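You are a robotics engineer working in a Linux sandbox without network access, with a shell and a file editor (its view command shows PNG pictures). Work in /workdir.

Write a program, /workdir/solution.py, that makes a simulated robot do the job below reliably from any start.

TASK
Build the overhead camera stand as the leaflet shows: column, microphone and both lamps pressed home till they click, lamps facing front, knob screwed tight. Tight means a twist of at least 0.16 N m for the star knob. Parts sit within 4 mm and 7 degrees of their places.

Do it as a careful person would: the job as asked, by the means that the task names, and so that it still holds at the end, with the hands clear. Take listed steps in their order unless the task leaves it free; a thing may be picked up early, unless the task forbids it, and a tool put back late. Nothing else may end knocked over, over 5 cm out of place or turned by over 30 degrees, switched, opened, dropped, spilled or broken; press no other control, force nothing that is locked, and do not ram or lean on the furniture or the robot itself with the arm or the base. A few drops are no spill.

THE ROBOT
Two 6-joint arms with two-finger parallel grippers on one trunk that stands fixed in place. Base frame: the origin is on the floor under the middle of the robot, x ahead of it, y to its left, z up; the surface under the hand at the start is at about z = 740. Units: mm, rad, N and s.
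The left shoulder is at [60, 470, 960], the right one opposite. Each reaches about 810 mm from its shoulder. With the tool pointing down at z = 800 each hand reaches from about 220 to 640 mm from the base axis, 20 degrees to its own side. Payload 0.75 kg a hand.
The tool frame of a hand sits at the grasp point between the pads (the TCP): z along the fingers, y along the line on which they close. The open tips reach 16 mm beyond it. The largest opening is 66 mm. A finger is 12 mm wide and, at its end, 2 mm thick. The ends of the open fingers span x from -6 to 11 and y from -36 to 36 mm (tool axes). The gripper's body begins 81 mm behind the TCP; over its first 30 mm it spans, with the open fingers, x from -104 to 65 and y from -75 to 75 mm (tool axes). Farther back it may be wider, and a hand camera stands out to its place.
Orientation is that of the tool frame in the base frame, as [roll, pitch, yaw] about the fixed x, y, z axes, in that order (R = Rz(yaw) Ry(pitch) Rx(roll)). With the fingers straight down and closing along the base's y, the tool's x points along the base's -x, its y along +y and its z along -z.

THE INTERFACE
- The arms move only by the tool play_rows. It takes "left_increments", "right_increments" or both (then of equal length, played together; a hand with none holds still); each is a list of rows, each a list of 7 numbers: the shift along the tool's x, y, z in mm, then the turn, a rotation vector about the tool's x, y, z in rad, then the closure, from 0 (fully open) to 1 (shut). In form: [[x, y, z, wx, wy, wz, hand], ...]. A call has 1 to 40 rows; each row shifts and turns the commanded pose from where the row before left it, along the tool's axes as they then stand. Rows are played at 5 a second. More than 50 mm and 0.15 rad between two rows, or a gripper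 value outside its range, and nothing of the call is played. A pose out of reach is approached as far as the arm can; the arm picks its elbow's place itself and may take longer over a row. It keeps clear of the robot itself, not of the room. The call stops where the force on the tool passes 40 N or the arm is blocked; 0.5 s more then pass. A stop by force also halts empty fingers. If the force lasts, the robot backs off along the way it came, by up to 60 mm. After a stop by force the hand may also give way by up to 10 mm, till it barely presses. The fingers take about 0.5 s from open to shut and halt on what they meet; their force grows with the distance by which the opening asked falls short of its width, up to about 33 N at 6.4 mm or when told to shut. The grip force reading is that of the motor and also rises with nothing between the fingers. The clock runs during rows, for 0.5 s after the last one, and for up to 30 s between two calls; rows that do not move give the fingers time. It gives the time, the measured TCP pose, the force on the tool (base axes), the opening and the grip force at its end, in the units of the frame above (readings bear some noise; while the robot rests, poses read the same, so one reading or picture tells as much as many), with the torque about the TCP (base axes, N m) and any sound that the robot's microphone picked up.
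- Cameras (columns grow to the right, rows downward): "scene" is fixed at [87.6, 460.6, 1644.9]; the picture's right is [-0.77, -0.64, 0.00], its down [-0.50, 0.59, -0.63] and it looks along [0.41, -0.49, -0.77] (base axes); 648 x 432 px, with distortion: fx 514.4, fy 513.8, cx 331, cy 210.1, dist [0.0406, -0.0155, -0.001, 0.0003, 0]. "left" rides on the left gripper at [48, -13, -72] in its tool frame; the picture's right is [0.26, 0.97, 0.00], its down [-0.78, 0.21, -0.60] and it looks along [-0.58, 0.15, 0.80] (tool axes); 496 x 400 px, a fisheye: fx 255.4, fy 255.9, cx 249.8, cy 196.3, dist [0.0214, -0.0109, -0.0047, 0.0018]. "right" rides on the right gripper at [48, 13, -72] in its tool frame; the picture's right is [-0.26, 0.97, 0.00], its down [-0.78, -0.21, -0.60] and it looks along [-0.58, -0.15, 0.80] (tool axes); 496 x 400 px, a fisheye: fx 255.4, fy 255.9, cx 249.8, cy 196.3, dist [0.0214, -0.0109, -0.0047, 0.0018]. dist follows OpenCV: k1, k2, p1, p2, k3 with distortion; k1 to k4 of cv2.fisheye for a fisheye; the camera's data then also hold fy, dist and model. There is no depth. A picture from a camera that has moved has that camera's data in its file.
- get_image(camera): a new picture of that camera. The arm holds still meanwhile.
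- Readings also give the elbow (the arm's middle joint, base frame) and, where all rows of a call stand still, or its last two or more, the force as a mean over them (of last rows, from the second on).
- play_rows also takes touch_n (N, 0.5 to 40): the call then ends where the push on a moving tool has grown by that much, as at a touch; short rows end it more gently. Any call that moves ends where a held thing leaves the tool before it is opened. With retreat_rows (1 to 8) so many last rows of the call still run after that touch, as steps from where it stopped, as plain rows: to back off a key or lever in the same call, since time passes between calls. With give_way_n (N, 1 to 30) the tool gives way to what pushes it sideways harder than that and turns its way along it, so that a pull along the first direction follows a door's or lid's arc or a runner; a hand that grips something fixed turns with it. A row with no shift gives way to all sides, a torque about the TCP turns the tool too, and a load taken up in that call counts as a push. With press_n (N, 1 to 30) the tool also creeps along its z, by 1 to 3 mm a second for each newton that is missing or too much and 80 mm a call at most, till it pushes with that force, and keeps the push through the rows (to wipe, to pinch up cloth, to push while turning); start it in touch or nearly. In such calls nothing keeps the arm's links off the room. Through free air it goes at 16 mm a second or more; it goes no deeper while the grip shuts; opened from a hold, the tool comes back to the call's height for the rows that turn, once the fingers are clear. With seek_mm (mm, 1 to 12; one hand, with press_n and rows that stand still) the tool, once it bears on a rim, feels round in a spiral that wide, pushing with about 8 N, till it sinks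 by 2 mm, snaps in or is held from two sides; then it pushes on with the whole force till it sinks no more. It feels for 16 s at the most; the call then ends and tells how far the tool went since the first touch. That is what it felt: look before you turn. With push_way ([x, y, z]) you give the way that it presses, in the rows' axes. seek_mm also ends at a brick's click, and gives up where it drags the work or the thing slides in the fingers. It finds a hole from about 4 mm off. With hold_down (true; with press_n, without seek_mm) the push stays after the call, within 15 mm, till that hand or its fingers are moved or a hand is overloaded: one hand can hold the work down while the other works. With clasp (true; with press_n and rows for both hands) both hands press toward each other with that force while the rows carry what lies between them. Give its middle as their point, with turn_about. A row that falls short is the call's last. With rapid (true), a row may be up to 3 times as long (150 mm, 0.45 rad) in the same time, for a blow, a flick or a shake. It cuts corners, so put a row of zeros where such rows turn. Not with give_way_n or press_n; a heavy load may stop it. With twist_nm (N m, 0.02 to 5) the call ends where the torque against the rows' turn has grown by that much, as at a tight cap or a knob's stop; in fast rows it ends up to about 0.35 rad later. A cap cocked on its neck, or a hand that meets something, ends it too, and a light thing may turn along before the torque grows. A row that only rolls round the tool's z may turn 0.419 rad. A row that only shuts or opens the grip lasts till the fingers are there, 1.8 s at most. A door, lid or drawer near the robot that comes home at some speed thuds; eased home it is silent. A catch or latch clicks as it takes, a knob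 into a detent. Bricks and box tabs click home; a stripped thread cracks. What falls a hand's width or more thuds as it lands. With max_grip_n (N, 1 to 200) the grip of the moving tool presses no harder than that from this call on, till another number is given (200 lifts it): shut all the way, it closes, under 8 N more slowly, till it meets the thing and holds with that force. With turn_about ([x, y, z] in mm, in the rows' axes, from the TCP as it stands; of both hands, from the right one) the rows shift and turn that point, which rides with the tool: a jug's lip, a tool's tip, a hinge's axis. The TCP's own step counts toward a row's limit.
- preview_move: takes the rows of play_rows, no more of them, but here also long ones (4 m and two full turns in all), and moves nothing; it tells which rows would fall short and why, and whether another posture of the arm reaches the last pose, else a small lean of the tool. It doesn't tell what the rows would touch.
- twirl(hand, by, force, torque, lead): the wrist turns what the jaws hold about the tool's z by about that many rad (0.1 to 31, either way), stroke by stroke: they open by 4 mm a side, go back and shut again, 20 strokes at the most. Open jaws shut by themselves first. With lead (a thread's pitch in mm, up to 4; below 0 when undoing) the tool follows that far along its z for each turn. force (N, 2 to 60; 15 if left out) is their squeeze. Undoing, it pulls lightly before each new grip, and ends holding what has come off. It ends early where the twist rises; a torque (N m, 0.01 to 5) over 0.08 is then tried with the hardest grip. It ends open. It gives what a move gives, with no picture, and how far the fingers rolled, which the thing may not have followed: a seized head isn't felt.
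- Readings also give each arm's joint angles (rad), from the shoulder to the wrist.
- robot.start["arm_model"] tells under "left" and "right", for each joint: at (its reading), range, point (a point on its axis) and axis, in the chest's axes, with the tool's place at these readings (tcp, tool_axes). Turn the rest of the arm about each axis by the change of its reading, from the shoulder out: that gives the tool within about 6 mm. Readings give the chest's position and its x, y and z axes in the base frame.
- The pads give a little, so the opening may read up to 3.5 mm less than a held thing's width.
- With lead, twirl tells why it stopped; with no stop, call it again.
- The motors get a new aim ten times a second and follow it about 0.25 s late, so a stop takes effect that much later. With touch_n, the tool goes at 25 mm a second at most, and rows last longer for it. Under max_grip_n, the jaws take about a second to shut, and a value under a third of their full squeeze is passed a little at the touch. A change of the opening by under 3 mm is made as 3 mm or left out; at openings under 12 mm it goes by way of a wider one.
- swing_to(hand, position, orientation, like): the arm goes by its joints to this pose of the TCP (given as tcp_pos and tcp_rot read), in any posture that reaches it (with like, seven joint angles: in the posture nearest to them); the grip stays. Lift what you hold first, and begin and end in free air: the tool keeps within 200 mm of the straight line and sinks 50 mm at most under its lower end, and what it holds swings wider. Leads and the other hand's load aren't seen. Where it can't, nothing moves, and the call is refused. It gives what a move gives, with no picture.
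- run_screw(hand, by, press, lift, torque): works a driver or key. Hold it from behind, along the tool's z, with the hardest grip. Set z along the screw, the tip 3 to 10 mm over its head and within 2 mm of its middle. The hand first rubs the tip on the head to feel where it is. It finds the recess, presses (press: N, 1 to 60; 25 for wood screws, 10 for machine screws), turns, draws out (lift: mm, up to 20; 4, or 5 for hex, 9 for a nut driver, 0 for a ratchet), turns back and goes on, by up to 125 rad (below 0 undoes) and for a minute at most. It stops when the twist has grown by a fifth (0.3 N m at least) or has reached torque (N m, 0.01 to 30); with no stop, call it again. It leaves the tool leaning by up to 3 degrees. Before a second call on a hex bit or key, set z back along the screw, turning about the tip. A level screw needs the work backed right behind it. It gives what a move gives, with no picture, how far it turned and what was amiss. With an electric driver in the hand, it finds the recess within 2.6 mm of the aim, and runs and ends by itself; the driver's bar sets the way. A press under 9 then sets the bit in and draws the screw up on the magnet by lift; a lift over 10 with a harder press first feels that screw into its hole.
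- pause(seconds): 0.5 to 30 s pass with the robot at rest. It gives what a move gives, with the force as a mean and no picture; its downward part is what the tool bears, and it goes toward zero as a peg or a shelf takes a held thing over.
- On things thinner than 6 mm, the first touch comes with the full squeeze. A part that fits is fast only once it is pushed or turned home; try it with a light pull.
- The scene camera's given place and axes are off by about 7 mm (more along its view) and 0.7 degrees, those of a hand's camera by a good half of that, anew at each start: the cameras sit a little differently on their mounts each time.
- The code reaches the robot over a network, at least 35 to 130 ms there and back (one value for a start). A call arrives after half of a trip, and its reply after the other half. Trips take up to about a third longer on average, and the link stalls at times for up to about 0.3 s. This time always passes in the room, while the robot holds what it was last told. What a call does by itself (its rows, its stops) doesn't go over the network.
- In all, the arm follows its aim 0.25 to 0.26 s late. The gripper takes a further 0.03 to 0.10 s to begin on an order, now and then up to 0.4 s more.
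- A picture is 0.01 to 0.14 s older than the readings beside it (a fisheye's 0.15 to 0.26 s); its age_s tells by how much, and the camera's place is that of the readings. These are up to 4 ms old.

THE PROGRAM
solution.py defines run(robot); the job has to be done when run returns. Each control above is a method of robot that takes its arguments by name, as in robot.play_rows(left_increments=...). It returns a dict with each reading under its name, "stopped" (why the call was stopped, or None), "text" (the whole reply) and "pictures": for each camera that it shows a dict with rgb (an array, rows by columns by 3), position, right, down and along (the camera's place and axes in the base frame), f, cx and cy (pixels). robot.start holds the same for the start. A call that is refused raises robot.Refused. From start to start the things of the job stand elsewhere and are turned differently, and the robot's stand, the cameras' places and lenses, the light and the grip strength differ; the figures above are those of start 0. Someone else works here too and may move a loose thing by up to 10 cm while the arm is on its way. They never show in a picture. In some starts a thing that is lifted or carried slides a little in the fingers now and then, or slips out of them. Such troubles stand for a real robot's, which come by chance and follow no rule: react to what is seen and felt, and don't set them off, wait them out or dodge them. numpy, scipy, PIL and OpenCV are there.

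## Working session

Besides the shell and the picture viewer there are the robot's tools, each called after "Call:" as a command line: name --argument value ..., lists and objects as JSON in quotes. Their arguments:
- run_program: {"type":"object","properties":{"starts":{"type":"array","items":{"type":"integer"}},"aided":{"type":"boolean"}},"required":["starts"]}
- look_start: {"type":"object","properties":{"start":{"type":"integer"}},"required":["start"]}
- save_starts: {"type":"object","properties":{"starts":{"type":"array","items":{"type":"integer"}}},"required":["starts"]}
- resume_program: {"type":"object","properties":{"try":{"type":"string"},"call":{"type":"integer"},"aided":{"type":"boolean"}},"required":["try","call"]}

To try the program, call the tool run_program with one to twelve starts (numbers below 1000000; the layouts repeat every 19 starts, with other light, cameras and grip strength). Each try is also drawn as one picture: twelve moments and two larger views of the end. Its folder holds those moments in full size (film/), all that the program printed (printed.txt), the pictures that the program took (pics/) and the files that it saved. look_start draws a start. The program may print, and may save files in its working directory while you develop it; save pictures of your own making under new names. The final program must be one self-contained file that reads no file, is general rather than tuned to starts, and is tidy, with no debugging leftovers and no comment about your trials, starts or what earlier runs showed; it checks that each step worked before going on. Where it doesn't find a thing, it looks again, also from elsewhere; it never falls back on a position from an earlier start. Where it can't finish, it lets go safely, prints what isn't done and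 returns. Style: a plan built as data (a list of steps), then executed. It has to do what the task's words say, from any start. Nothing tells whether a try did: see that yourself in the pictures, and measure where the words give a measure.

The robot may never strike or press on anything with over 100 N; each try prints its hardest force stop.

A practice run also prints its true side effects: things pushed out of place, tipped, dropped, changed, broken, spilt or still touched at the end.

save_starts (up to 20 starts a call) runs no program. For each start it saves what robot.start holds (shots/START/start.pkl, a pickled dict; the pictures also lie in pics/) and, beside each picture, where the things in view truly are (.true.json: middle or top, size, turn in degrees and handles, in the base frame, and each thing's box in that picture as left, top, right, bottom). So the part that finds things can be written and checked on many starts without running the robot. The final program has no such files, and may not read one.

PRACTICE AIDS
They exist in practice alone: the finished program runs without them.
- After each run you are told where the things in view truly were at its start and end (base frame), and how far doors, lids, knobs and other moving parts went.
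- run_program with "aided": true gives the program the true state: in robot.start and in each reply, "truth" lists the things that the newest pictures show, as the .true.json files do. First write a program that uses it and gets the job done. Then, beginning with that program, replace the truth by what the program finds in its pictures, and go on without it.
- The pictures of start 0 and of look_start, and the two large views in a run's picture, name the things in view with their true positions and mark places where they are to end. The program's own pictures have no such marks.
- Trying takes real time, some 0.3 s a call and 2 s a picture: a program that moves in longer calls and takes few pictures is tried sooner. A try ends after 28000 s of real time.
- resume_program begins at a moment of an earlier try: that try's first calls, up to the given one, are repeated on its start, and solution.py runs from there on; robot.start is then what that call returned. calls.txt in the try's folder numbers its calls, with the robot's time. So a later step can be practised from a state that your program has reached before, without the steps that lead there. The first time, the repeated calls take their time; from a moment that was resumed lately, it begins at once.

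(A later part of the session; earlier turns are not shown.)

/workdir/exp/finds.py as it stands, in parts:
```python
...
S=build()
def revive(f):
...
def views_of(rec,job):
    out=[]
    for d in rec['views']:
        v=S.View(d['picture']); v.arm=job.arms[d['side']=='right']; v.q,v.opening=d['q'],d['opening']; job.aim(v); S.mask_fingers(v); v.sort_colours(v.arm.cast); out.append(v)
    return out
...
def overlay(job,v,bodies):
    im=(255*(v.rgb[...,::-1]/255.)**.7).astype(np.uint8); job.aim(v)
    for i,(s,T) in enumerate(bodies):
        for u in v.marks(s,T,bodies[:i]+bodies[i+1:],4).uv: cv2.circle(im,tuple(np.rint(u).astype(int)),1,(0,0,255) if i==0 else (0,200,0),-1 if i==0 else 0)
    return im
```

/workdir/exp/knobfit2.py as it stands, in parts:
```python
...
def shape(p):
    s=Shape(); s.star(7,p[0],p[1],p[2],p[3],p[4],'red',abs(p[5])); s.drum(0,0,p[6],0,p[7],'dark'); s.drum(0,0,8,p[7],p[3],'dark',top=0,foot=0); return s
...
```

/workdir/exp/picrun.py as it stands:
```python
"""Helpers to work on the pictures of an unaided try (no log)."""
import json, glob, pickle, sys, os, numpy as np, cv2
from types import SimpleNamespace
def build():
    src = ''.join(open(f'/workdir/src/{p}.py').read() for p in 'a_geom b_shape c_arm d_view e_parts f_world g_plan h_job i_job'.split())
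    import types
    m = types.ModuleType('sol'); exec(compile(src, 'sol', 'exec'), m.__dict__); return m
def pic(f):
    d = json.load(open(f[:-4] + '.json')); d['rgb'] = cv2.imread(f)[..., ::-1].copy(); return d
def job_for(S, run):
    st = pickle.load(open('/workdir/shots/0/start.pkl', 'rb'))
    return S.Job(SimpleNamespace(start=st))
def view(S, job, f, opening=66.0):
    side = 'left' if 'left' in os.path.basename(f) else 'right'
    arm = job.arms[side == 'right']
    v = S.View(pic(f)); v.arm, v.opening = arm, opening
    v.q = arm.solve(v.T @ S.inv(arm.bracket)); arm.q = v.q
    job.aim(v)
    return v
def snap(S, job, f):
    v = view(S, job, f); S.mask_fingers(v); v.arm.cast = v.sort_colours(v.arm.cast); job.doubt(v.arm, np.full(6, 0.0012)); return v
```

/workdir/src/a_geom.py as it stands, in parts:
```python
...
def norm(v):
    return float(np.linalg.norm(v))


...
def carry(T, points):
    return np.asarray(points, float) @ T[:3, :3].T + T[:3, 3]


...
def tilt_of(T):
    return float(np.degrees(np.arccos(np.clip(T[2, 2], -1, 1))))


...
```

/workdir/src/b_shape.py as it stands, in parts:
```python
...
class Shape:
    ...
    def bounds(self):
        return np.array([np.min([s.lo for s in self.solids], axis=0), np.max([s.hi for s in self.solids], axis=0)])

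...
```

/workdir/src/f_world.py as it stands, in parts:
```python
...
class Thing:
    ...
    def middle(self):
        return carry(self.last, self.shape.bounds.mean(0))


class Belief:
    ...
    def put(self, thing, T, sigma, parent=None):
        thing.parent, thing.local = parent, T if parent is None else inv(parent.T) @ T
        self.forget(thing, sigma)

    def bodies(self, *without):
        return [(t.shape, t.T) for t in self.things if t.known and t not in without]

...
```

```bash
cd /workdir; cat exp/f1.py exp/finds.py; cat tmp/f2a.log | tail -40; ls tmp/finds | head -80
```

```text
from finds import *
out=[]
for f in sorted(glob.glob('/workdir/tmp/finds/*.pk')):
    rec=pickle.load(open(f,'rb'))
    if rec['rating']<0.45: continue
    rec,job,p=revive(f); T=rec['T']; job.put(p,T,np.ones(6)); e,t=error(rec,job,p,T)
    others=[t for t in job.things if t.known and t.root is not p and t.kind!='board']; core=np.array([c for c,_ in p.shape.core(80)]); P=S.carry(T,core[p.shape.depth(core)>0])
    sunk=(np.max([740-P[:,2],*[t.shape.depth(S.carry(S.inv(t.T),P)) for t in others]],axis=0)>2.5).mean()
    if e>25 or sunk>0 or not job.plausible(p): out.append('%s %s %s %.2f %s in%.2f %s'%(f[28:-7],rec['who'][0],p.name[:9],rec['rating'],'TRUE' if e<25 else 'false',sunk,job.plausible(p)))
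print(' | '.join(out))
rec,job,p=revive(sorted(glob.glob('/workdir/tmp/finds/039_start3_05*'))[0])
for n,s in S.SEATS.items():
    p=job.parts[n]; b=job.snapshot(); r=[]
    for d in ((0,0,0),(3,0,0),(0,3,-3)):
        job.put(p,S.shifted(s.on(job.parts[s.carrier]),d),np.ones(6)); r.append(bool(job.plausible(p))); job.restore(b)
    print(n,r,end='; ')
"""Helpers for the states that grab.py saved."""
import sys,time,glob; sys.path.insert(0,'/workdir/exp')
from picrun import *
np.set_printoptions(precision=1,suppress=True,linewidth=200)
S=build()
def revive(f):
    rec=pickle.load(open(f,'rb')); st=rec['state']
    job=S.Job(SimpleNamespace(start=st['start']))
    def deref(x):
        if type(x) is tuple and x and isinstance(x[0],str) and x[0]=='@arm': return next(a for a in job.arms if a.side==x[1])
        if type(x) is tuple and x and isinstance(x[0],str) and x[0]=='@thing': return next(t for t in job.things if t.name==x[1])
        if type(x) is list: return [deref(y) for y in x]
        return x
    for o,d in [(job,st['job']),*zip(job.arms,st['arms']),*zip(job.things,st['things'])]: vars(o).update({k:deref(v) for k,v in d.items()})
    return rec,job,job.parts[rec['name']]
def views_of(rec,job):
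    out=[]
    for d in rec['views']:
        v=S.View(d['picture']); v.arm=job.arms[d['side']=='right']; v.q,v.opening=d['q'],d['opening']; job.aim(v); S.mask_fingers(v); v.sort_colours(v.arm.cast); out.append(v)
    return out
def error(rec,job,part,T):
    ts=rec['truth']; m=S.carry(T,part.shape.bounds.mean(0))
    if part.kind=='lamp':
        other=job.parts['left lamp' if part.name=='right lamp' else 'right lamp']; ts=[t for t in ts if S.norm(other.middle-t['centre'])>20]
    t=min(ts,key=lambda t:S.norm(m-t['centre']),default=None)
    return (S.norm(m-t['centre']),t['tilt']) if t else (999,-1)
def overlay(job,v,bodies):
    im=(255*(v.rgb[...,::-1]/255.)**.7).astype(np.uint8); job.aim(v)
    for i,(s,T) in enumerate(bodies):
        for u in v.marks(s,T,bodies[:i]+bodies[i+1:],4).uv: cv2.circle(im,tuple(np.rint(u).astype(int)),1,(0,0,255) if i==0 else (0,200,0),-1 if i==0 else 0)
    return im
start4_0166_001 search lamp bar old 0.66 e7 t0/0  new 0.66 e7 t0/0 10s
start4_0171_002 verify lamp bar old 0.68 e8 t0/0  new 0.68 e8 t0/0 12s
start4_0318_003 search boom old 0.57 e5 t1/0  new 0.57 e5 t1/0 17s
start4_0323_004 verify boom old 0.59 e5 t1/0  new 0.59 e5 t1/0 18s
start4_0462_005 search counterweight old 0.36 e8 t179/0  new 0.35 e6 t179/0 4s
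start4_0466_006 verify counterweight old 0.68 e4 t180/0  new 0.73 e4 t1/0 3s
start5_0070_001 search battery old 0.74 e2 t0/0  new 0.74 e2 t0/0 3s
start5_0075_002 verify battery old 0.65 e2 t1/0  new 0.65 e2 t1/0 6s
start5_0340_003 search knob old 0.82 e2 t1/0  new 0.82 e2 t1/0 4s
start5_0345_004 verify knob old 0.84 e2 t1/0  new 0.84 e2 t1/0 4s
start5_0461_005 search counterweight old 0.75 e3 t91/90  new 0.75 e3 t91/90 7s
start5_0467_006 verify counterweight old 0.73 e3 t91/90  new 0.73 e3 t91/90 5s
start7_0189_001 search left lamp old 0.72 e1 t92/90  new 0.72 e1 t92/90 7s
start7_0193_002 verify left lamp old 0.49 e1 t89/90  new 0.49 e1 t89/90 9s
start7_0278_003 search right lamp old 0.78 e1 t1/0  new 0.78 e1 t1/0 4s
start7_0283_004 verify right lamp old 0.74 e1 t1/0  new 0.74 e1 t1/0 4s
start7_0388_005 search knob old 0.78 e1 t1/0  new 0.78 e1 t1/0 4s
start7_0392_006 verify knob old 0.81 e1 t1/0  new 0.81 e1 t1/0 4s
start7_0533_007 search microphone old 0.58 e1 t1/0  new 0.58 e1 t1/0 5s
start7_0538_008 verify microphone old 0.60 e1 t1/0  new 0.60 e1 t1/0 5s
start8_0106_001 search battery old 0.74 e4 t113/112  new 0.74 e4 t113/112 6s
start8_0111_002 verify battery old 0.71 e3 t112/112  new 0.72 e3 t68/112 4s
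start8_0196_003 search short spacer old 0.65 e2 t24/24  new 0.65 e2 t24/24 6s
start8_0201_004 verify short spacer old 0.62 e2 t24/24  new 0.62 e2 t24/24 4s
start9_0027_001 search microphone old 0.62 e2 t83/84  new 0.62 e2 t83/84 2s
start9_0031_002 verify microphone old 0.55 e1 t83/84  new 0.55 e1 t83/84 2s
start9_0126_003 search short spacer old 0.56 e2 t28/17  new 0.56 e2 t28/17 6s
start9_0130_004 verify short spacer old 0.54 e2 t17/17  new 0.54 e2 t17/17 6s
039_start111_0028_001.pk
039_start111_0034_002.pk
039_start111_0034_003.pk
039_start111_0036_004.pk
039_start111_0038_005.pk
039_start111_0043_006.pk
039_start111_0043_007.pk
039_start111_0048_008.pk
039_start111_0170_009.pk
039_start111_0174_010.pk
039_start111_0174_011.pk
039_start111_0179_012.pk
039_start111_0179_013.pk
039_start111_0184_014.pk
039_start111_0187_015.pk
039_start111_0192_016.pk
039_start111_0192_017.pk
039_start111_0197_018.pk
039_start111_0197_019.pk
039_start111_0202_020.pk
039_start111_0207_021.pk
039_start111_0212_022.pk
039_start111_0217_023.pk
039_start111_0222_024.pk
039_start111_0227_025.pk
039_start111_0230_026.pk
039_start111_0235_027.pk
039_start111_0235_028.pk
039_start111_0239_029.pk
039_start1_0119_001.pk
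039_start1_0123_002.pk
039_start1_0330_003.pk
039_start1_0333_004.pk
039_start1_0336_005.pk
039_start1_0342_006.pk
039_start1_0342_007.pk
039_start1_0344_008.pk
039_start1_0346_009.pk
039_start1_0349_010.pk
039_start1_0351_011.pk
039_start1_0354_012.pk
039_start1_0356_013.pk
039_start1_0361_014.pk
039_start1_0361_015.pk
039_start1_0365_016.pk
039_start1_0365_017.pk
039_start1_0370_018.pk
039_start1_0429_019.pk
039_start1_0433_020.pk
039_start1_0433_021.pk
039_start1_0435_022.pk
039_start1_0437_023.pk
039_start1_0439_024.pk
039_start1_0441_025.pk
039_start1_0444_026.pk
039_start1_0447_027.pk
039_start1_0449_028.pk
039_start1_0451_029.pk
039_start1_0454_030.pk
039_start1_0457_031.pk
039_start1_0459_032.pk
039_start1_0462_033.pk
039_start1_0464_034.pk
039_start1_0467_035.pk
039_start1_0470_036.pk
039_start1_0472_037.pk
039_start1_0474_038.pk
039_start1_0476_039.pk
039_start1_0501_043.pk
039_start1_0505_045.pk
039_start1_0509_047.pk
039_start1_0514_048.pk
039_start1_0542_049.pk
039_start1_0546_050.pk
039_start1_0574_051.pk
039_start1_0578_052.pk
039_start2_0095_001.pk
039_start2_0101_002.pk
039_start3_0071_001.pk
039_start3_0076_002.pk
```

```bash
cd /workdir/exp; timeout 500 python3 f1.py 2>&1 | tr '|' '\n' | head -60
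```

```text
111_0170 s lamp bar 0.49 false in0.00 True 
 1_0542 s right lam 0.60 false in0.00 True 
 1_0546 v right lam 0.59 false in0.00 True 
 1_0574 s right lam 0.63 false in0.00 True 
 1_0578 v right lam 0.54 false in0.00 True 
 3_0501 s camera 0.72 false in0.00 False 
 6_0326 v long spac 0.50 false in0.28 False 
 6_0358 s long spac 0.68 false in0.46 False 
 6_0363 v long spac 0.61 false in0.41 False 
 6_0368 s long spac 0.69 false in0.37 False 
 6_0373 v long spac 0.74 false in0.41 False 
 6_0378 s long spac 0.81 false in0.43 False 
 6_0383 v long spac 0.61 false in0.41 False 
 6_0388 s long spac 0.67 false in0.46 False 
 6_0393 v long spac 0.64 false in0.43 False
battery [True, True, True]; column [True, True, True]; short spacer [True, True, True]; lamp bar [True, True, True]; left lamp [True, True, True]; right lamp [True, True, True]; long spacer [True, True, True]; boom [True, True, True]; knob [True, True, True]; counterweight [True, True, True]; microphone [True, True, True]; camera [True, True, True]; 
```

```bash
cd /workdir; cat src/b_shape.py | sed -n 1,221p
```

```text
# ---------------------------------------------------------------- shapes
class Solid:
    """A box, an upright cylinder or a ball, given by its bounds, with at most one pocket."""

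    def __init__(self, kind, lo, hi, paint=None, pocket=None):
        self.kind, self.paint, self.pocket = kind, paint, pocket
        self.lo, self.hi = np.array(lo, float), np.array(hi, float)
        self.mid, self.half = (self.lo + self.hi) / 2, (self.hi - self.lo) / 2

    def span(self, eye, rays):
        """Where the lines eye + t * rays enter and leave."""
        o = eye - self.mid
        d = np.where(np.abs(rays) < 1e-9, 1e-9, rays)
        t0, t1 = (-self.half - o) / d, (self.half - o) / d
        enter, leave = np.minimum(t0, t1).max(1), np.maximum(t0, t1).min(1)
        if self.kind != 'box':
            k = 3 if self.kind == 'ball' else 2
            a, b = (d[:, :k] ** 2).sum(1), d[:, :k] @ o[:k]
            disc = b * b - a * (o[:k] @ o[:k] - self.half[0] ** 2)
            root = np.sqrt(np.maximum(disc, 0))
            enter = np.maximum(enter, (-b - root) / a)
            leave = np.where(disc > 0, np.minimum(leave, (-b + root) / a), -np.inf)
        return enter, leave

    def hit(self, eye, rays):
        """The first t at which each line is in the material, inf where it misses."""
        enter, leave = self.span(eye, rays)
        if self.pocket is not None:
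            a, b = self.pocket.span(eye, rays)
            enter = np.where((a <= enter + 1e-6) & (b > enter), b, enter)
        return np.where((leave > enter + 1e-6) & (enter > 0), enter, np.inf)

    def skin(self, pitch):
        """Points spread over the surface."""
        grid = np.array(list(product(*[np.linspace(-1, 1, int(2 * h / pitch) + 2 + (self.kind != 'box'))
                                       for h in self.half])))
        grid = grid[np.abs(grid).max(1) > 0.99]
        k = {'box': 0, 'round': 2, 'ball': 3}[self.kind]
        if k:
            grid[:, :k] = unit(grid[:, :k]) * np.abs(grid[:, :k]).max(1, keepdims=True)
        return self.mid + grid * self.half

    def distance(self, points):
        d = np.abs(points - self.mid)
        if self.kind == 'ball':
            return np.linalg.norm(d, axis=1) - self.half[0]
        if self.kind == 'round':
            d = np.c_[np.hypot(d[:, 0], d[:, 1]) - self.half[0], d[:, 2] - self.half[2]]
        else:
            d = d - self.half
        return np.linalg.norm(np.maximum(d, 0), axis=1) + np.minimum(d.max(1), 0)


class Shape:
    """Solids, and points along the lines that they show in a picture."""

    def __init__(self, pitch=2.0):
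        self.pitch, self.solids, self.limbs, self.lines = pitch, [], [], []

    def _add(self, points, along, n1, n2, fillet, weight):
        n = len(points)
        cols = [np.broadcast_to(v, (n, 3)) for v in (points, along, n1, n2)]
        self.lines.append(np.c_[np.hstack(cols), np.tile([fillet, weight, len(self.lines)], (n, 1))])

    def line(self, a, b, n1=EZ, n2=EZ, fillet=0.0, weight=1.0):
        a, b = np.array(a, float), np.array(b, float)
        length = norm(b - a)
        trim = min(0.3 * length, 1.0 + fillet) / length
        s = np.linspace(trim, 1 - trim, max(2, int(length / self.pitch + 0.37)))[:, None]
        self._add(a + s * (b - a), unit(b - a), n1, n2, fillet, weight)

    def ring(self, x, y, z, r, up=1.0, out=1.0, fillet=0.0, weight=1.0):
        a = np.linspace(0, 2 * np.pi, max(12, int(6.28 * r / self.pitch)), endpoint=False)
        radial = np.c_[np.cos(a), np.sin(a), 0 * a]
        self._add(r * radial + [x, y, z], np.cross(EZ, radial), up * EZ,
                  out * radial if out else up * EZ, fillet, weight)

    def frame(self, x, y, z, sx, sy, up=1.0, out=1.0, fillet=0.0, weight=1.0):
        c = np.array([x, y, z])
        for n, t, a, b in ((EX, EY, sx, sy), (EY, EX, sy, sx)):
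            for s in (-1, 1):
                m = c + s * n * a / 2
                self.line(m - t * b / 2, m + t * b / 2, up * EZ, out * s * n if out else up * EZ, fillet, weight)

    def posts(self, x, y, sx, sy, z0, z1, out=1.0, fillet=0.0, weight=1.0):
        for i in (-1, 1):
            for j in (-1, 1):
                px, py = x + i * sx / 2, y + j * sy / 2
                self.line((px, py, z0), (px, py, z1), out * i * EX, out * j * EY, fillet, weight)

    def box(self, x, y, sx, sy, z0, z1, paint, fillet=0.0, hole=None, foot=0.5, weight=1.0):
        """hole is (sx, sy, floor, chamfer); foot is the weight of the lower edges."""
        self.frame(x, y, z1, sx, sy, 1, 1, fillet, weight)
        self.posts(x, y, sx, sy, z0, z1, 1, fillet, weight)
        if foot:
            self.frame(x, y, z0, sx, sy, -1, 1, fillet, foot)
        pocket = None
        if hole:
            hx, hy, floor, c = hole
            self.frame(x, y, z1, hx + 2 * c, hy + 2 * c, 1, -1, 0, 0.7 * weight)
            self.frame(x, y, z1 - c, hx, hy, 1, -1, 0, 0.7 * weight)
            hx, hy = (hx + c) / 2, (hy + c) / 2
            pocket = Solid('box', (x - hx, y - hy, floor), (x + hx, y + hy, z1 + 1))
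        self.solids.append(Solid('box', (x - sx / 2, y - sy / 2, z0), (x + sx / 2, y + sy / 2, z1), paint, pocket))

    def drum(self, x, y, r, z0, z1, paint, fillet=0.0, bore=None, top=1.0, foot=0.5, side=1.0):
        if top:
            self.ring(x, y, z1, r, 1, 1, fillet, top)
        if foot:
            self.ring(x, y, z0, r, -1, 1, fillet, foot)
        pocket = None
        if bore:
            self.ring(x, y, z1, bore, 1, -1)
            self.ring(x, y, z0, bore, -1, -1)
            pocket = Solid('round', (x - bore, y - bore, z0 - 1), (x + bore, y + bore, z1 + 1))
        self.solids.append(Solid('round', (x - r, y - r, z0), (x + r, y + r, z1), paint, pocket))
        if side:
            self.limbs.append((self.solids[-1], side))

    def star(self, lobes, tip, flute, point, z0, z1, paint, fillet):
        """A drum with lobes, from the radii of their tips and of the flutes between; point sharpens the tips."""
        self.drum(0, 0, flute, z0, z1, paint, top=0, foot=0, side=0)
        for middle in np.pi / 2 + np.arange(lobes) * 2 * np.pi / lobes:
            phase = np.linspace(-np.pi, np.pi, 9)
            r = flute + (tip - flute) * np.cos(phase / 2) ** 2 - point * np.sin(phase) ** 2
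            a = middle + phase / lobes
            edge = np.c_[r * np.cos(a), r * np.sin(a), 0 * a]
            along = unit(np.gradient(edge, axis=0))[1:]
            self._add(edge[1:] + z1 * EZ, along, EZ, np.cross(along, EZ), fillet, 1.0)
            self._add(edge[1:] + z0 * EZ, along, -EZ, np.cross(along, EZ), fillet, 1.0)
            self.drum(*edge[4, :2] * (1 - 4 / tip), 4, z0, z1, paint, top=0, foot=0, side=0)

    def ball(self, z, r, paint):
        self.solids.append(Solid('ball', (-r, -r, z - r), (r, r, z + r), paint))
        self.limbs.append((self.solids[-1], 1.0))

    def patch(self, lo, hi, paint, depth=0.1):
        """A flat rectangle of another colour on a face."""
        lo, hi = np.array(lo, float), np.array(hi, float)
        a, b = np.eye(3)[hi > lo] * (hi - lo)
        normal = (hi == lo) * np.sign(lo)
        corners = [lo, lo + a, hi, lo + b]
        for i in range(4):
            self.line(corners[i - 1], corners[i], normal, normal)
        self.solids.append(Solid('box', lo - depth * (hi == lo), hi + 0.1 * (hi == lo), paint))

    @cached_property
    def bounds(self):
        return np.array([np.min([s.lo for s in self.solids], axis=0), np.max([s.hi for s in self.solids], axis=0)])

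    @cached_property
    def corners(self):
        return np.array(list(product(*self.bounds.T)))

    @cached_property
    def size(self):
        return norm(self.bounds[1] - self.bounds[0])

    @cached_property
    def skin(self):
        return np.vstack([s.skin(9.0) for s in self.solids])

    @cached_property
    def packed(self):
        return np.vstack(self.lines)

    def depth(self, points):
        """How deep points lie in the material, which the pockets are not."""
        return np.max([np.minimum(-s.distance(points), s.pocket.distance(points) if s.pocket else np.inf)
                       for s in self.solids], axis=0)

    def core(self, count=40):
        """Points spread through the material, each with its paint."""
        solids = [s for s in self.solids if s.paint and s.half.min() > 3]
        shares = np.array([np.prod(np.sort(s.half)[1:]) for s in solids])
        rng, out = np.random.default_rng(0), []
        for s, share in zip(solids, shares / shares.sum()):
            points = s.mid + np.clip(rng.uniform(-1.3, 1.3, (400, 3)), -1, 1) * np.maximum(s.half - 2, 1)
            out += [(p, s.paint) for p in points[s.distance(points) < -0.9][:round(count * share)]]
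        return out

    def outline(self, eye):
        """The lines that face the eye, in the shape's own axes: a row for each point, with its place,
        its direction, the place of the unrounded edge, a weight and the line's number."""
        L = self.packed
        P, D, n1, n2, r = L[:, 0:3], L[:, 3:6], L[:, 6:9], L[:, 9:12], L[:, 12:13]
        axis = P - r * (n1 + n2)
        sight = unit(eye - axis)
        a, b = (sight * n1).sum(1), (sight * n2).sum(1)
        graze = unit(np.cross(D, sight))
        graze *= np.sign((graze * (n1 + n2)).sum(1, keepdims=True))
        crease = np.minimum(a, b) > 0.05
        seen = axis + r * np.where(crease[:, None], unit(n1 + n2), graze)
        weight = L[:, 13] * (np.maximum(a, b) > 0.08) * np.where(crease & (r[:, 0] > 0.9), 0.4, 1.0)
        out = [np.c_[seen, D, P, weight, L[:, 14]]]
        for k, (s, w) in enumerate(self.limbs):
            number, radius, v = len(self.lines) + 2 * k, s.half[0], eye - s.mid
            if s.kind == 'ball':
                c = min(radius / norm(v), 0.99)
                e1 = unit(np.cross(v, [0.31, 0.52, 0.8]))
                t = np.linspace(0, 2 * np.pi, 32, endpoint=False)[:, None]
                radial = np.cos(t) * e1 + np.sin(t) * np.cross(unit(v), e1)
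                points = s.mid + radius * (c * unit(v) + np.sqrt(1 - c * c) * radial)
                out.append(np.c_[points, np.cross(unit(v), radial), points, np.tile([w, number], (32, 1))])
                continue
            c = min(radius / max(norm(v[:2]), 1e-6), 1.0)
            z = np.linspace(-1, 1, max(2, int(2 * s.half[2] / self.pitch)))[:, None] * (s.half[2] - 1) * EZ
            for side in (0, 1):
                t = np.arctan2(v[1], v[0]) + (2 * side - 1) * np.arccos(c)
                points = s.mid + z + radius * np.array([np.cos(t), np.sin(t), 0])
                out.append(np.c_[points, np.tile(EZ, (len(z), 1)), points,
                                 np.tile([w * (c < 0.8), number + side], (len(z), 1))])
        return np.vstack(out)

    def hit(self, eye, rays):
        return np.array([s.hit(eye, rays) for s in self.solids])

    def distance(self, points):
        return np.min([s.distance(points) for s in self.solids], axis=0)
```

```bash
cd /workdir/exp; cat > f3.py <<'E'
from finds import *
ims=[]
for f in [sorted(glob.glob('/workdir/tmp/finds/039_start1_0542*'))[0], sorted(glob.glob('/workdir/tmp/finds/039_start1_0578*'))[0], sorted(glob.glob('/workdir/tmp/finds/039_start111_0170*'))[0]]:
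    rec,job,p=revive(f); T=rec['T']; vs=views_of(rec,job); job.put(p,T,np.ones(6))
    print(f[-20:], p.name, S.carry(T,p.shape.bounds.mean(0)), S.tilt_of(T), [(t.name,t.middle.round(0),t.seated) for t in job.things if t.known and S.norm(t.middle-p.middle)<70 and t is not p])
    for v in vs[-2:]:
        ims.append(overlay(job,v,[(p.shape,T)]+job.bodies(p)))
im=np.vstack([np.hstack(ims[i:i+2]) for i in range(0,len(ims)-1,2)])
cv2.imwrite('/workdir/tmp/o.png',im)
E
python3 f3.py
```

```text
9_start1_0542_049.pk right lamp [ 454.2 -175.6  765.3] 3.8838665977310423 []
9_start1_0578_052.pk right lamp [ 460.5 -171.1  765.8] 4.74912341756037 []
start111_0170_009.pk lamp bar [396.8 -75.9 768.4] 176.5595379143646 [('base', array([341., -71., 766.]), False), ('short spacer', array([361., -70., 803.]), True)]
```

View /workdir/tmp/o.png

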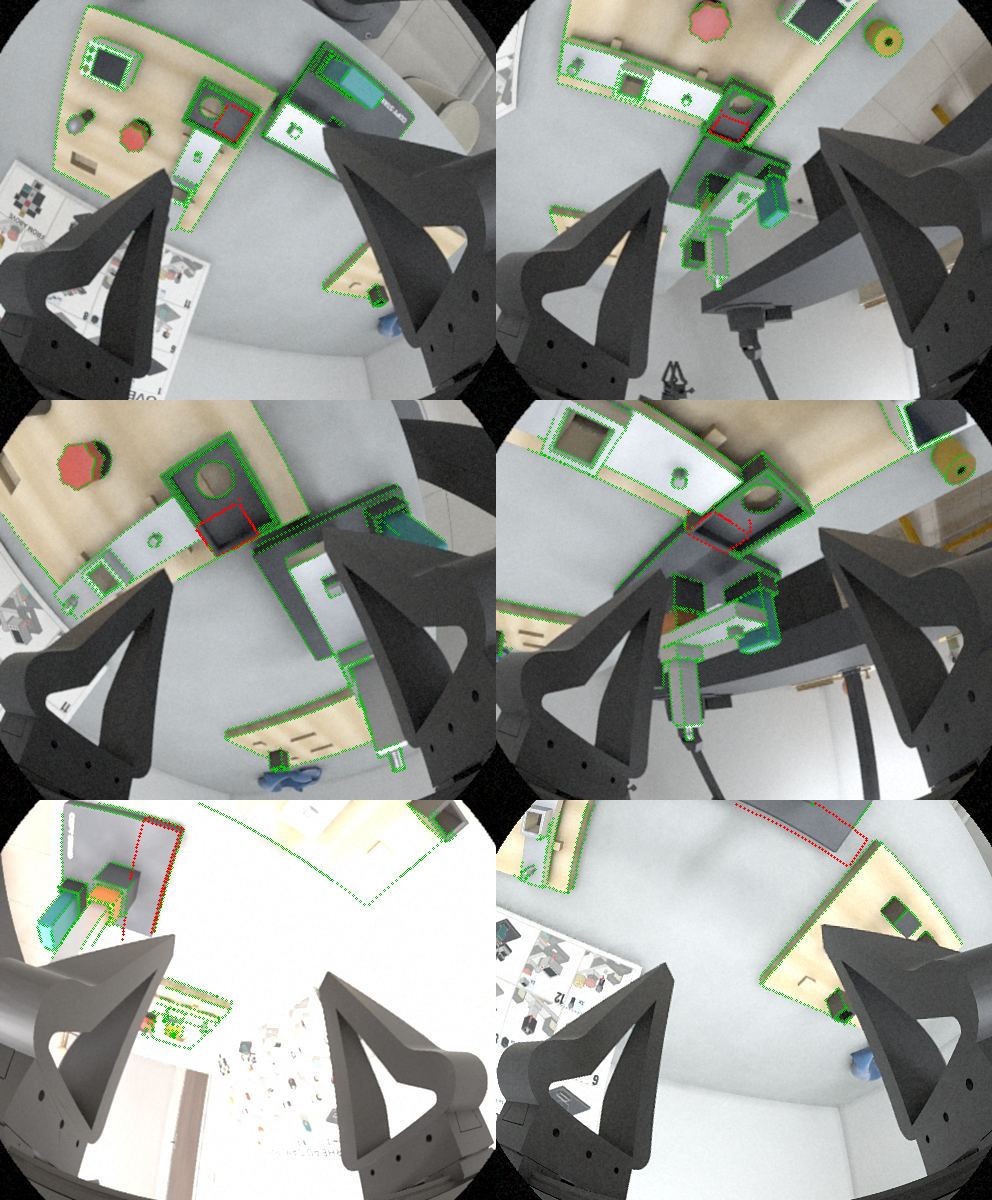

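```bash
cd /workdir; cat src/a_geom.py src/c_arm.py
```

```text
from contextlib import suppress
from copy import copy
from functools import cached_property, lru_cache, partial
from itertools import product
from types import SimpleNamespace

import cv2
import numpy as np
from scipy.spatial.transform import Rotation

EX, EY, EZ = np.eye(3)


# ---------------------------------------------------------------- geometry
def unit(v):
    return v / np.maximum(np.linalg.norm(v, axis=-1, keepdims=True), 1e-9)


def norm(v):
    return float(np.linalg.norm(v))


def rot(w):
    return cv2.Rodrigues(np.array(w, float))[0]


def rotvec(R):
    return Rotation.from_matrix(R).as_rotvec()


def turn(axis, degrees):
    return rot(np.asarray(axis) * np.radians(degrees))


def pose(p=(0, 0, 0), R=None):
    T = np.eye(4)
    T[:3, 3] = p
    if R is not None:
        T[:3, :3] = R
    return T


def flat(x, y, z, yaw=0.0):
    return pose((x, y, z), turn(EZ, yaw))


def inv(T):
    return pose(-T[:3, :3].T @ T[:3, 3], T[:3, :3].T)


def carry(T, points):
    return np.asarray(points, float) @ T[:3, :3].T + T[:3, 3]


def carry_all(poses, points):
    return np.asarray(points, float) @ poses[:, :3, :3].transpose(0, 2, 1) + poses[:, None, :3, 3]


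def scattered(poses, pivot, sigma, rng):
    """Poses shifted at random, and turned at random about a point of theirs."""
    d, out = rng.standard_normal((len(poses), 6)) * sigma, poses.copy()
    out[:, :3, :3] = Rotation.from_rotvec(d[:, 3:]).as_matrix() @ poses[:, :3, :3]
    out[:, :3, 3] += d[:, :3] + (poses - out)[:, :3, :3] @ pivot
    return out


def nudged(T, d):
    """T shifted by d[:3] and turned about its own origin by d[3:], both in the outer axes."""
    return pose(T[:3, 3] + d[:3], rot(d[3:6]) @ T[:3, :3])


def shifted(T, v):
    return pose(T[:3, 3] + v, T[:3, :3])


def gap(A, B):
    """The nudge that takes B to A."""
    return np.r_[A[:3, 3] - B[:3, 3], rotvec(A[:3, :3] @ B[:3, :3].T)]


def apart(A, B):
    d = gap(A, B)
    return norm(d[:3]), float(np.degrees(norm(d[3:])))


def lever(a):
    """Turns a nudge about one point into the same nudge about the point a further on."""
    M = np.eye(6)
    M[:3, 3:] = np.cross(np.eye(3), a).T
    return M


def spread(xy, z, tilt, yaw):
    """Standard deviations of a nudge, from mm and degrees."""
    return np.r_[xy, xy, z, np.radians([tilt, tilt, yaw])]


def yaw_of(T):
    return float(np.degrees(np.arctan2(T[1, 0], T[0, 0])))


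def tilt_of(T):
    return float(np.degrees(np.arccos(np.clip(T[2, 2], -1, 1))))


def wrap(angle, period=360.0):
    return (angle + period / 2) % period - period / 2


# ---------------------------------------------------------------- arms
UPPER_ARM, FOREARM, WRIST_TO_TCP = np.array([59.55, 0, 300]), 300.0, 199.8
ELBOW_SET = np.arctan2(UPPER_ARM[0], UPPER_ARM[2])
JOINT_LOW = np.array([-2.9, -1.7, ELBOW_SET + 0.42, -2.9, 0.22, -2.95])
JOINT_HIGH = np.array([2.9, 1.14, 2.75, 2.9, 2.08, 2.95])
JOINT_STIFFNESS = np.array([150.0, 220.0, 220.0, 80.0, 150.0, 80.0])
WIDEST = 66.0


class Trouble(Exception):
    """Something has not gone as it was meant to."""


def facing(heading, lean=0.0):
    """Tool axes with the fingers down, leant by some degrees toward a heading."""
    return turn(EZ, heading) @ turn(EY, -lean) @ np.diag([-1.0, 1.0, -1.0])


class Arm:
    """One arm. Its joints are read with constant errors, which the pictures bring to light."""

    def __init__(self, robot, side):
        self.robot, self.side = robot, side
        model = robot.start['arm_model'][side]
        self.shoulder = np.array(robot.start['chest position']) + model['point'][1]
        self.outward = np.sign(self.shoulder[1])
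        self.offset, self.heard = np.zeros(6), ''
        self.read(robot.start)
        self.bracket = inv(self.chain(self.q)[0]) @ View(robot.start['pictures'][side]).T
        self.mount = self.bracket.copy()
        self.trim = np.zeros(6)
        self.lose_aim()
        self.opening, self.load, self.cast = WIDEST, None, None

    def chain(self, q):
        """The tool's pose, its Jacobian, and the places of elbow and wrist."""
        waist = rot(EZ * q[0])
        fore = waist @ rot(EY * (q[1] + q[2]))
        rolled = fore @ rot(EZ * q[3])
        R = rolled @ rot(EY * q[4]) @ rot(EZ * q[5])
        elbow = self.shoulder + waist @ rot(EY * q[1]) @ UPPER_ARM
        wrist = elbow + FOREARM * fore[:, 2]
        p = wrist + WRIST_TO_TCP * R[:, 2]
        axes = np.array([EZ, waist[:, 1], waist[:, 1], fore[:, 2], rolled[:, 1], R[:, 2]])
        levers = p - np.array([self.shoulder, self.shoulder, elbow, wrist, wrist, wrist])
        return pose(p, R), np.vstack([np.cross(axes, levers).T, axes.T]), elbow, wrist

    def solve(self, T):
        """Joint angles for one tool pose or for many."""
        R = T[..., :3, :3]
        x, y, z = np.moveaxis(T[..., :3, 3] - WRIST_TO_TCP * R[..., 2] - self.shoulder, -1, 0)
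        upper, far = norm(UPPER_ARM), np.sqrt(x * x + y * y + z * z)
        bend = np.arccos(np.clip((far ** 2 - upper ** 2 - FOREARM ** 2) / (2 * upper * FOREARM), -1, 1))
        rise = np.arctan2(np.hypot(x, y), z) - np.arctan2(FOREARM * np.sin(bend), upper + FOREARM * np.cos(bend))
        waist, pitch = np.arctan2(y, x), rise + bend
        c, s, cp, sp = np.cos(waist), np.sin(waist), np.cos(pitch), np.sin(pitch)
        back = np.stack([c * cp, s * cp, -sp, -s, c, 0 * c, c * sp, s * sp, cp], -1)
        M = back.reshape(R.shape) @ R
        return np.stack([waist, rise - ELBOW_SET, bend + ELBOW_SET, np.arctan2(M[..., 1, 2], M[..., 0, 2]),
                         np.arccos(np.clip(M[..., 2, 2], -1, 1)), np.arctan2(M[..., 2, 1], -M[..., 2, 0])], -1)

    def room(self, q):
        """How far the joints are from their limits, in rad."""
        return np.minimum(q - self.offset - JOINT_LOW, JOINT_HIGH - q + self.offset).min(-1)

    @property
    def joints(self):
        return self.q + self.offset

    @property
    def T(self):
        return self.chain(self.joints)[0]

    def read(self, reply):
        """Take in the readings; those of the joints and of the tool's pose correct each other."""
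        R = Rotation.from_euler('xyz', reply[self.side + '_tcp_rot']).as_matrix()
        self.angles = [float(angle) for angle in reply[self.side + '_joint angles']]
        q = np.delete(self.angles, 2) * np.where([1, 0, 0, 1, 0, 1], -self.outward, 1)
        T, J = self.chain(q)[:2]
        weighted = J.T / spread(0.15, 0.15, 0.035, 0.035) ** 2
        miss = gap(pose(reply[self.side + '_tcp_pos'], R), T)
        self.q = q + np.linalg.solve(weighted @ J + np.eye(6) / 0.0005 ** 2, weighted @ miss)
        self.width, self.force = reply[self.side + '_grip_width'], norm(reply[self.side + '_wrist_force'])
        self.stopped = reply['stopped'] or ('out of reach' if 'out of reach' in reply['text'] else '')

    def call(self, control, **arguments):
        try:
            reply = getattr(self.robot, control)(**arguments)
        except self.robot.Refused as refusal:
            raise Trouble(f'{control} was refused: {refusal}') from None
        self.heard += f" {reply.get('heard', '')}"
        return reply

    @property
    def empty(self):
        return self.width < 5 or 'left the tool' in self.stopped

    def lead(self, q, sense):
        """How far the motors' aim has to lie beyond joints that move one way (1) or the other (-1)."""
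        out = UPPER_ARM[0] * np.cos(q[1]) + UPPER_ARM[2] * np.sin(q[1]) + FOREARM * np.sin(q[1] + q[2])
        sag = np.array([0, 9 - 0.0715 * out, -7, 0, 0, 0])
        friction = np.array([2.5, 2.5 + 0.035 * out, 6, 1.5, 2.6, 2])
        return self.trim + (sag + sense * friction) / 1000

    def play(self, rows, aim, rest=2, **options):
        """Play rows that bring the motors' aim to some joint angles. Tells whether they ran to their end."""
        closure = float(np.clip(1 - self.opening / WIDEST, 0, 1))
        rows = [[*map(float, row), closure] for row in [*rows, *np.zeros((rest, 6))]]
        for i in range(0, len(rows), 40):
            self.read(self.call('play_rows', **{self.side + '_increments': rows[i:i + 40]}, **options))
            if self.stopped or self.load and self.empty:
                self.lose_aim()
                if self.load and self.empty:
                    raise Trouble(f'the {self.load.name} slipped out')
                return False
        self.aim = aim
        return True

    def command(self, aims, **options):
        """Take the motors' aim through these joint angles, a row or more for each."""
        rows, T = [], self.chain(self.aim)[0]
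        for aim in aims:
            d = gap(self.chain(aim)[0], T)
            n = int(max(norm(d[:3]) / 48, norm(d[3:]) / 0.14)) + 1
            for _ in range(n):
                rows.append((d.reshape(2, 3) @ T[:3, :3]).ravel() / n)
                T = nudged(T, d / n)
        return self.play(rows, self.solve(T), **options)

    def roll(self, angle, step, **options):
        """Turn the last joint to an angle."""
        change = np.eye(6)[5] * (angle - self.aim[5])
        n = int(abs(change[5]) / step) + 1
        return self.play([change / n] * n, self.aim + change, rest=1, **options)

    def lose_aim(self):
        """After a stop the motors aim at about where the arm is."""
        self.aim, self.sense, self.synced = self.q.copy(), np.zeros(6), False

    def follow(self, path, free=True, push=0.0, **options):
        """Go through these joint angles, aiming beyond them by what friction holds back and a push takes."""
        here, aims = self.q, []
        for q in np.asarray(path) - self.offset:
            self.sense = np.clip(self.sense + (q - here) / 0.0006, -1, 1)
            aims.append(q + self.lead(q, self.sense) + push)
            here = q
        done = self.command(aims, **options)
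        if done and free and self.synced:
            self.trim = np.clip(self.trim + (np.abs(self.sense) == 1) * (here - self.q) * 0.35, -0.03, 0.03)
        return done

    def straight(self, A, B, step):
        """Joint angles along the straight way from A to B, in steps that ease off at the end."""
        d = gap(B, A)
        n = int(1.3 * max(norm(d[:3]) / step, norm(d[3:]) / 0.1)) + 1
        shares = np.sin(np.arange(1, n + 1) * np.pi / 2 / n)
        return self.solve(np.array([nudged(A, s * d) for s in shares]))

    def glide(self, *poses, step=10.0, **options):
        path = np.vstack([self.straight(A, B, step) for A, B in zip([self.T, *poses], poses)])
        if self.room(path).min() < min(-0.12, self.room(self.joints) - 0.02):
            raise Trouble('the way is out of reach')
        return self.follow(path, **options)

    def settle(self, T, within, point=(0, 0, 0), **options):
        """Glide to a pose, and again where a point of the tool has not come near enough."""
        for _ in range(3):
            if not self.glide(T, **options):
                raise Trouble(f'the {self.side} arm was stopped')
            miss = carry(T, point) - carry(self.T, point)
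            if norm(miss * [1, 1, 0.7]) < within and apart(T, self.T)[1] < 1.2:
                break

    def shift(self, T):
        """Go straight toward a pose, as far as the joints allow."""
        low, high = JOINT_LOW + self.offset - 0.12, JOINT_HIGH + self.offset + 0.07
        return self.follow(np.clip(self.straight(self.T, T, 8), low, high), free=False)

    def give(self, force):
        """How far the joints' aim has to lead for the tool to push with some force."""
        return self.chain(self.joints)[1][:3].T @ force / 1000 / JOINT_STIFFNESS

    def stir(self, point, radius, force):
        """Bear down on something while a point of the tool goes round in circles. The shoulder stays out of it."""
        T, J = self.chain(self.joints)[:2]
        weights = np.diag([1, 1, 1, 40, 40, 100.0])
        move = np.linalg.pinv(weights @ lever(carry(T, point) - T[:3, 3]) @ J * [1, 0, 1, 1, 1, 1]) @ weights
        count = 6 + int(2 * radius)
        angles = np.arange(2 * count + 1) * 2 * np.pi / count
        radii = radius * np.interp(angles / np.pi, [0, 0.7, 2, 3.7, 4], [0, 0.6, 0.8, 1, 0])
        circles = radii * [np.cos(angles), np.sin(angles), *np.zeros((3, len(angles))), 0.012 * np.sin(2.5 * angles)]
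        push = self.give(-force * EZ)
        self.sense[1] = np.sign(push[1])
        return self.follow(self.joints + (move @ circles).T, free=False, push=push)

    def bear(self, force, rows=1):
        """Bear down on whatever the hand touches; with no force, stop pushing on it."""
        push = self.give(-force * EZ)
        self.sense = np.sign(push) * [0, 1, 1, 0, 0, 0]
        self.command(np.linspace(self.aim, self.q + self.lead(self.q, self.sense) + push, rows + 1)[1:], rest=1)

    def grip(self, opening, **options):
        if opening != self.opening:
            self.opening = opening
            self.play([], self.aim, rest=3, **options)

    def resync(self):
        """In free air, give the motors an aim that is known."""
        if not self.synced:
            self.sense = np.zeros(6)
            aim = np.clip(self.q + self.lead(self.q, 0), JOINT_LOW - 0.1, JOINT_HIGH + 0.07)
            T = self.chain(aim)[0]
            with suppress(Trouble):
                self.read(self.call('swing_to', hand=self.side, position=T[:3, 3].tolist(), like=self.angles,
                                    orientation=Rotation.from_matrix(T[:3, :3]).as_euler('xyz').tolist()))
                self.aim, self.synced = aim, True

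    def picture(self):
        view = View(self.call('get_image', camera=self.side)['pictures'][self.side])
        view.arm, view.q, view.opening, view.T = self, self.q, self.width, self.T @ self.mount
        return view
```

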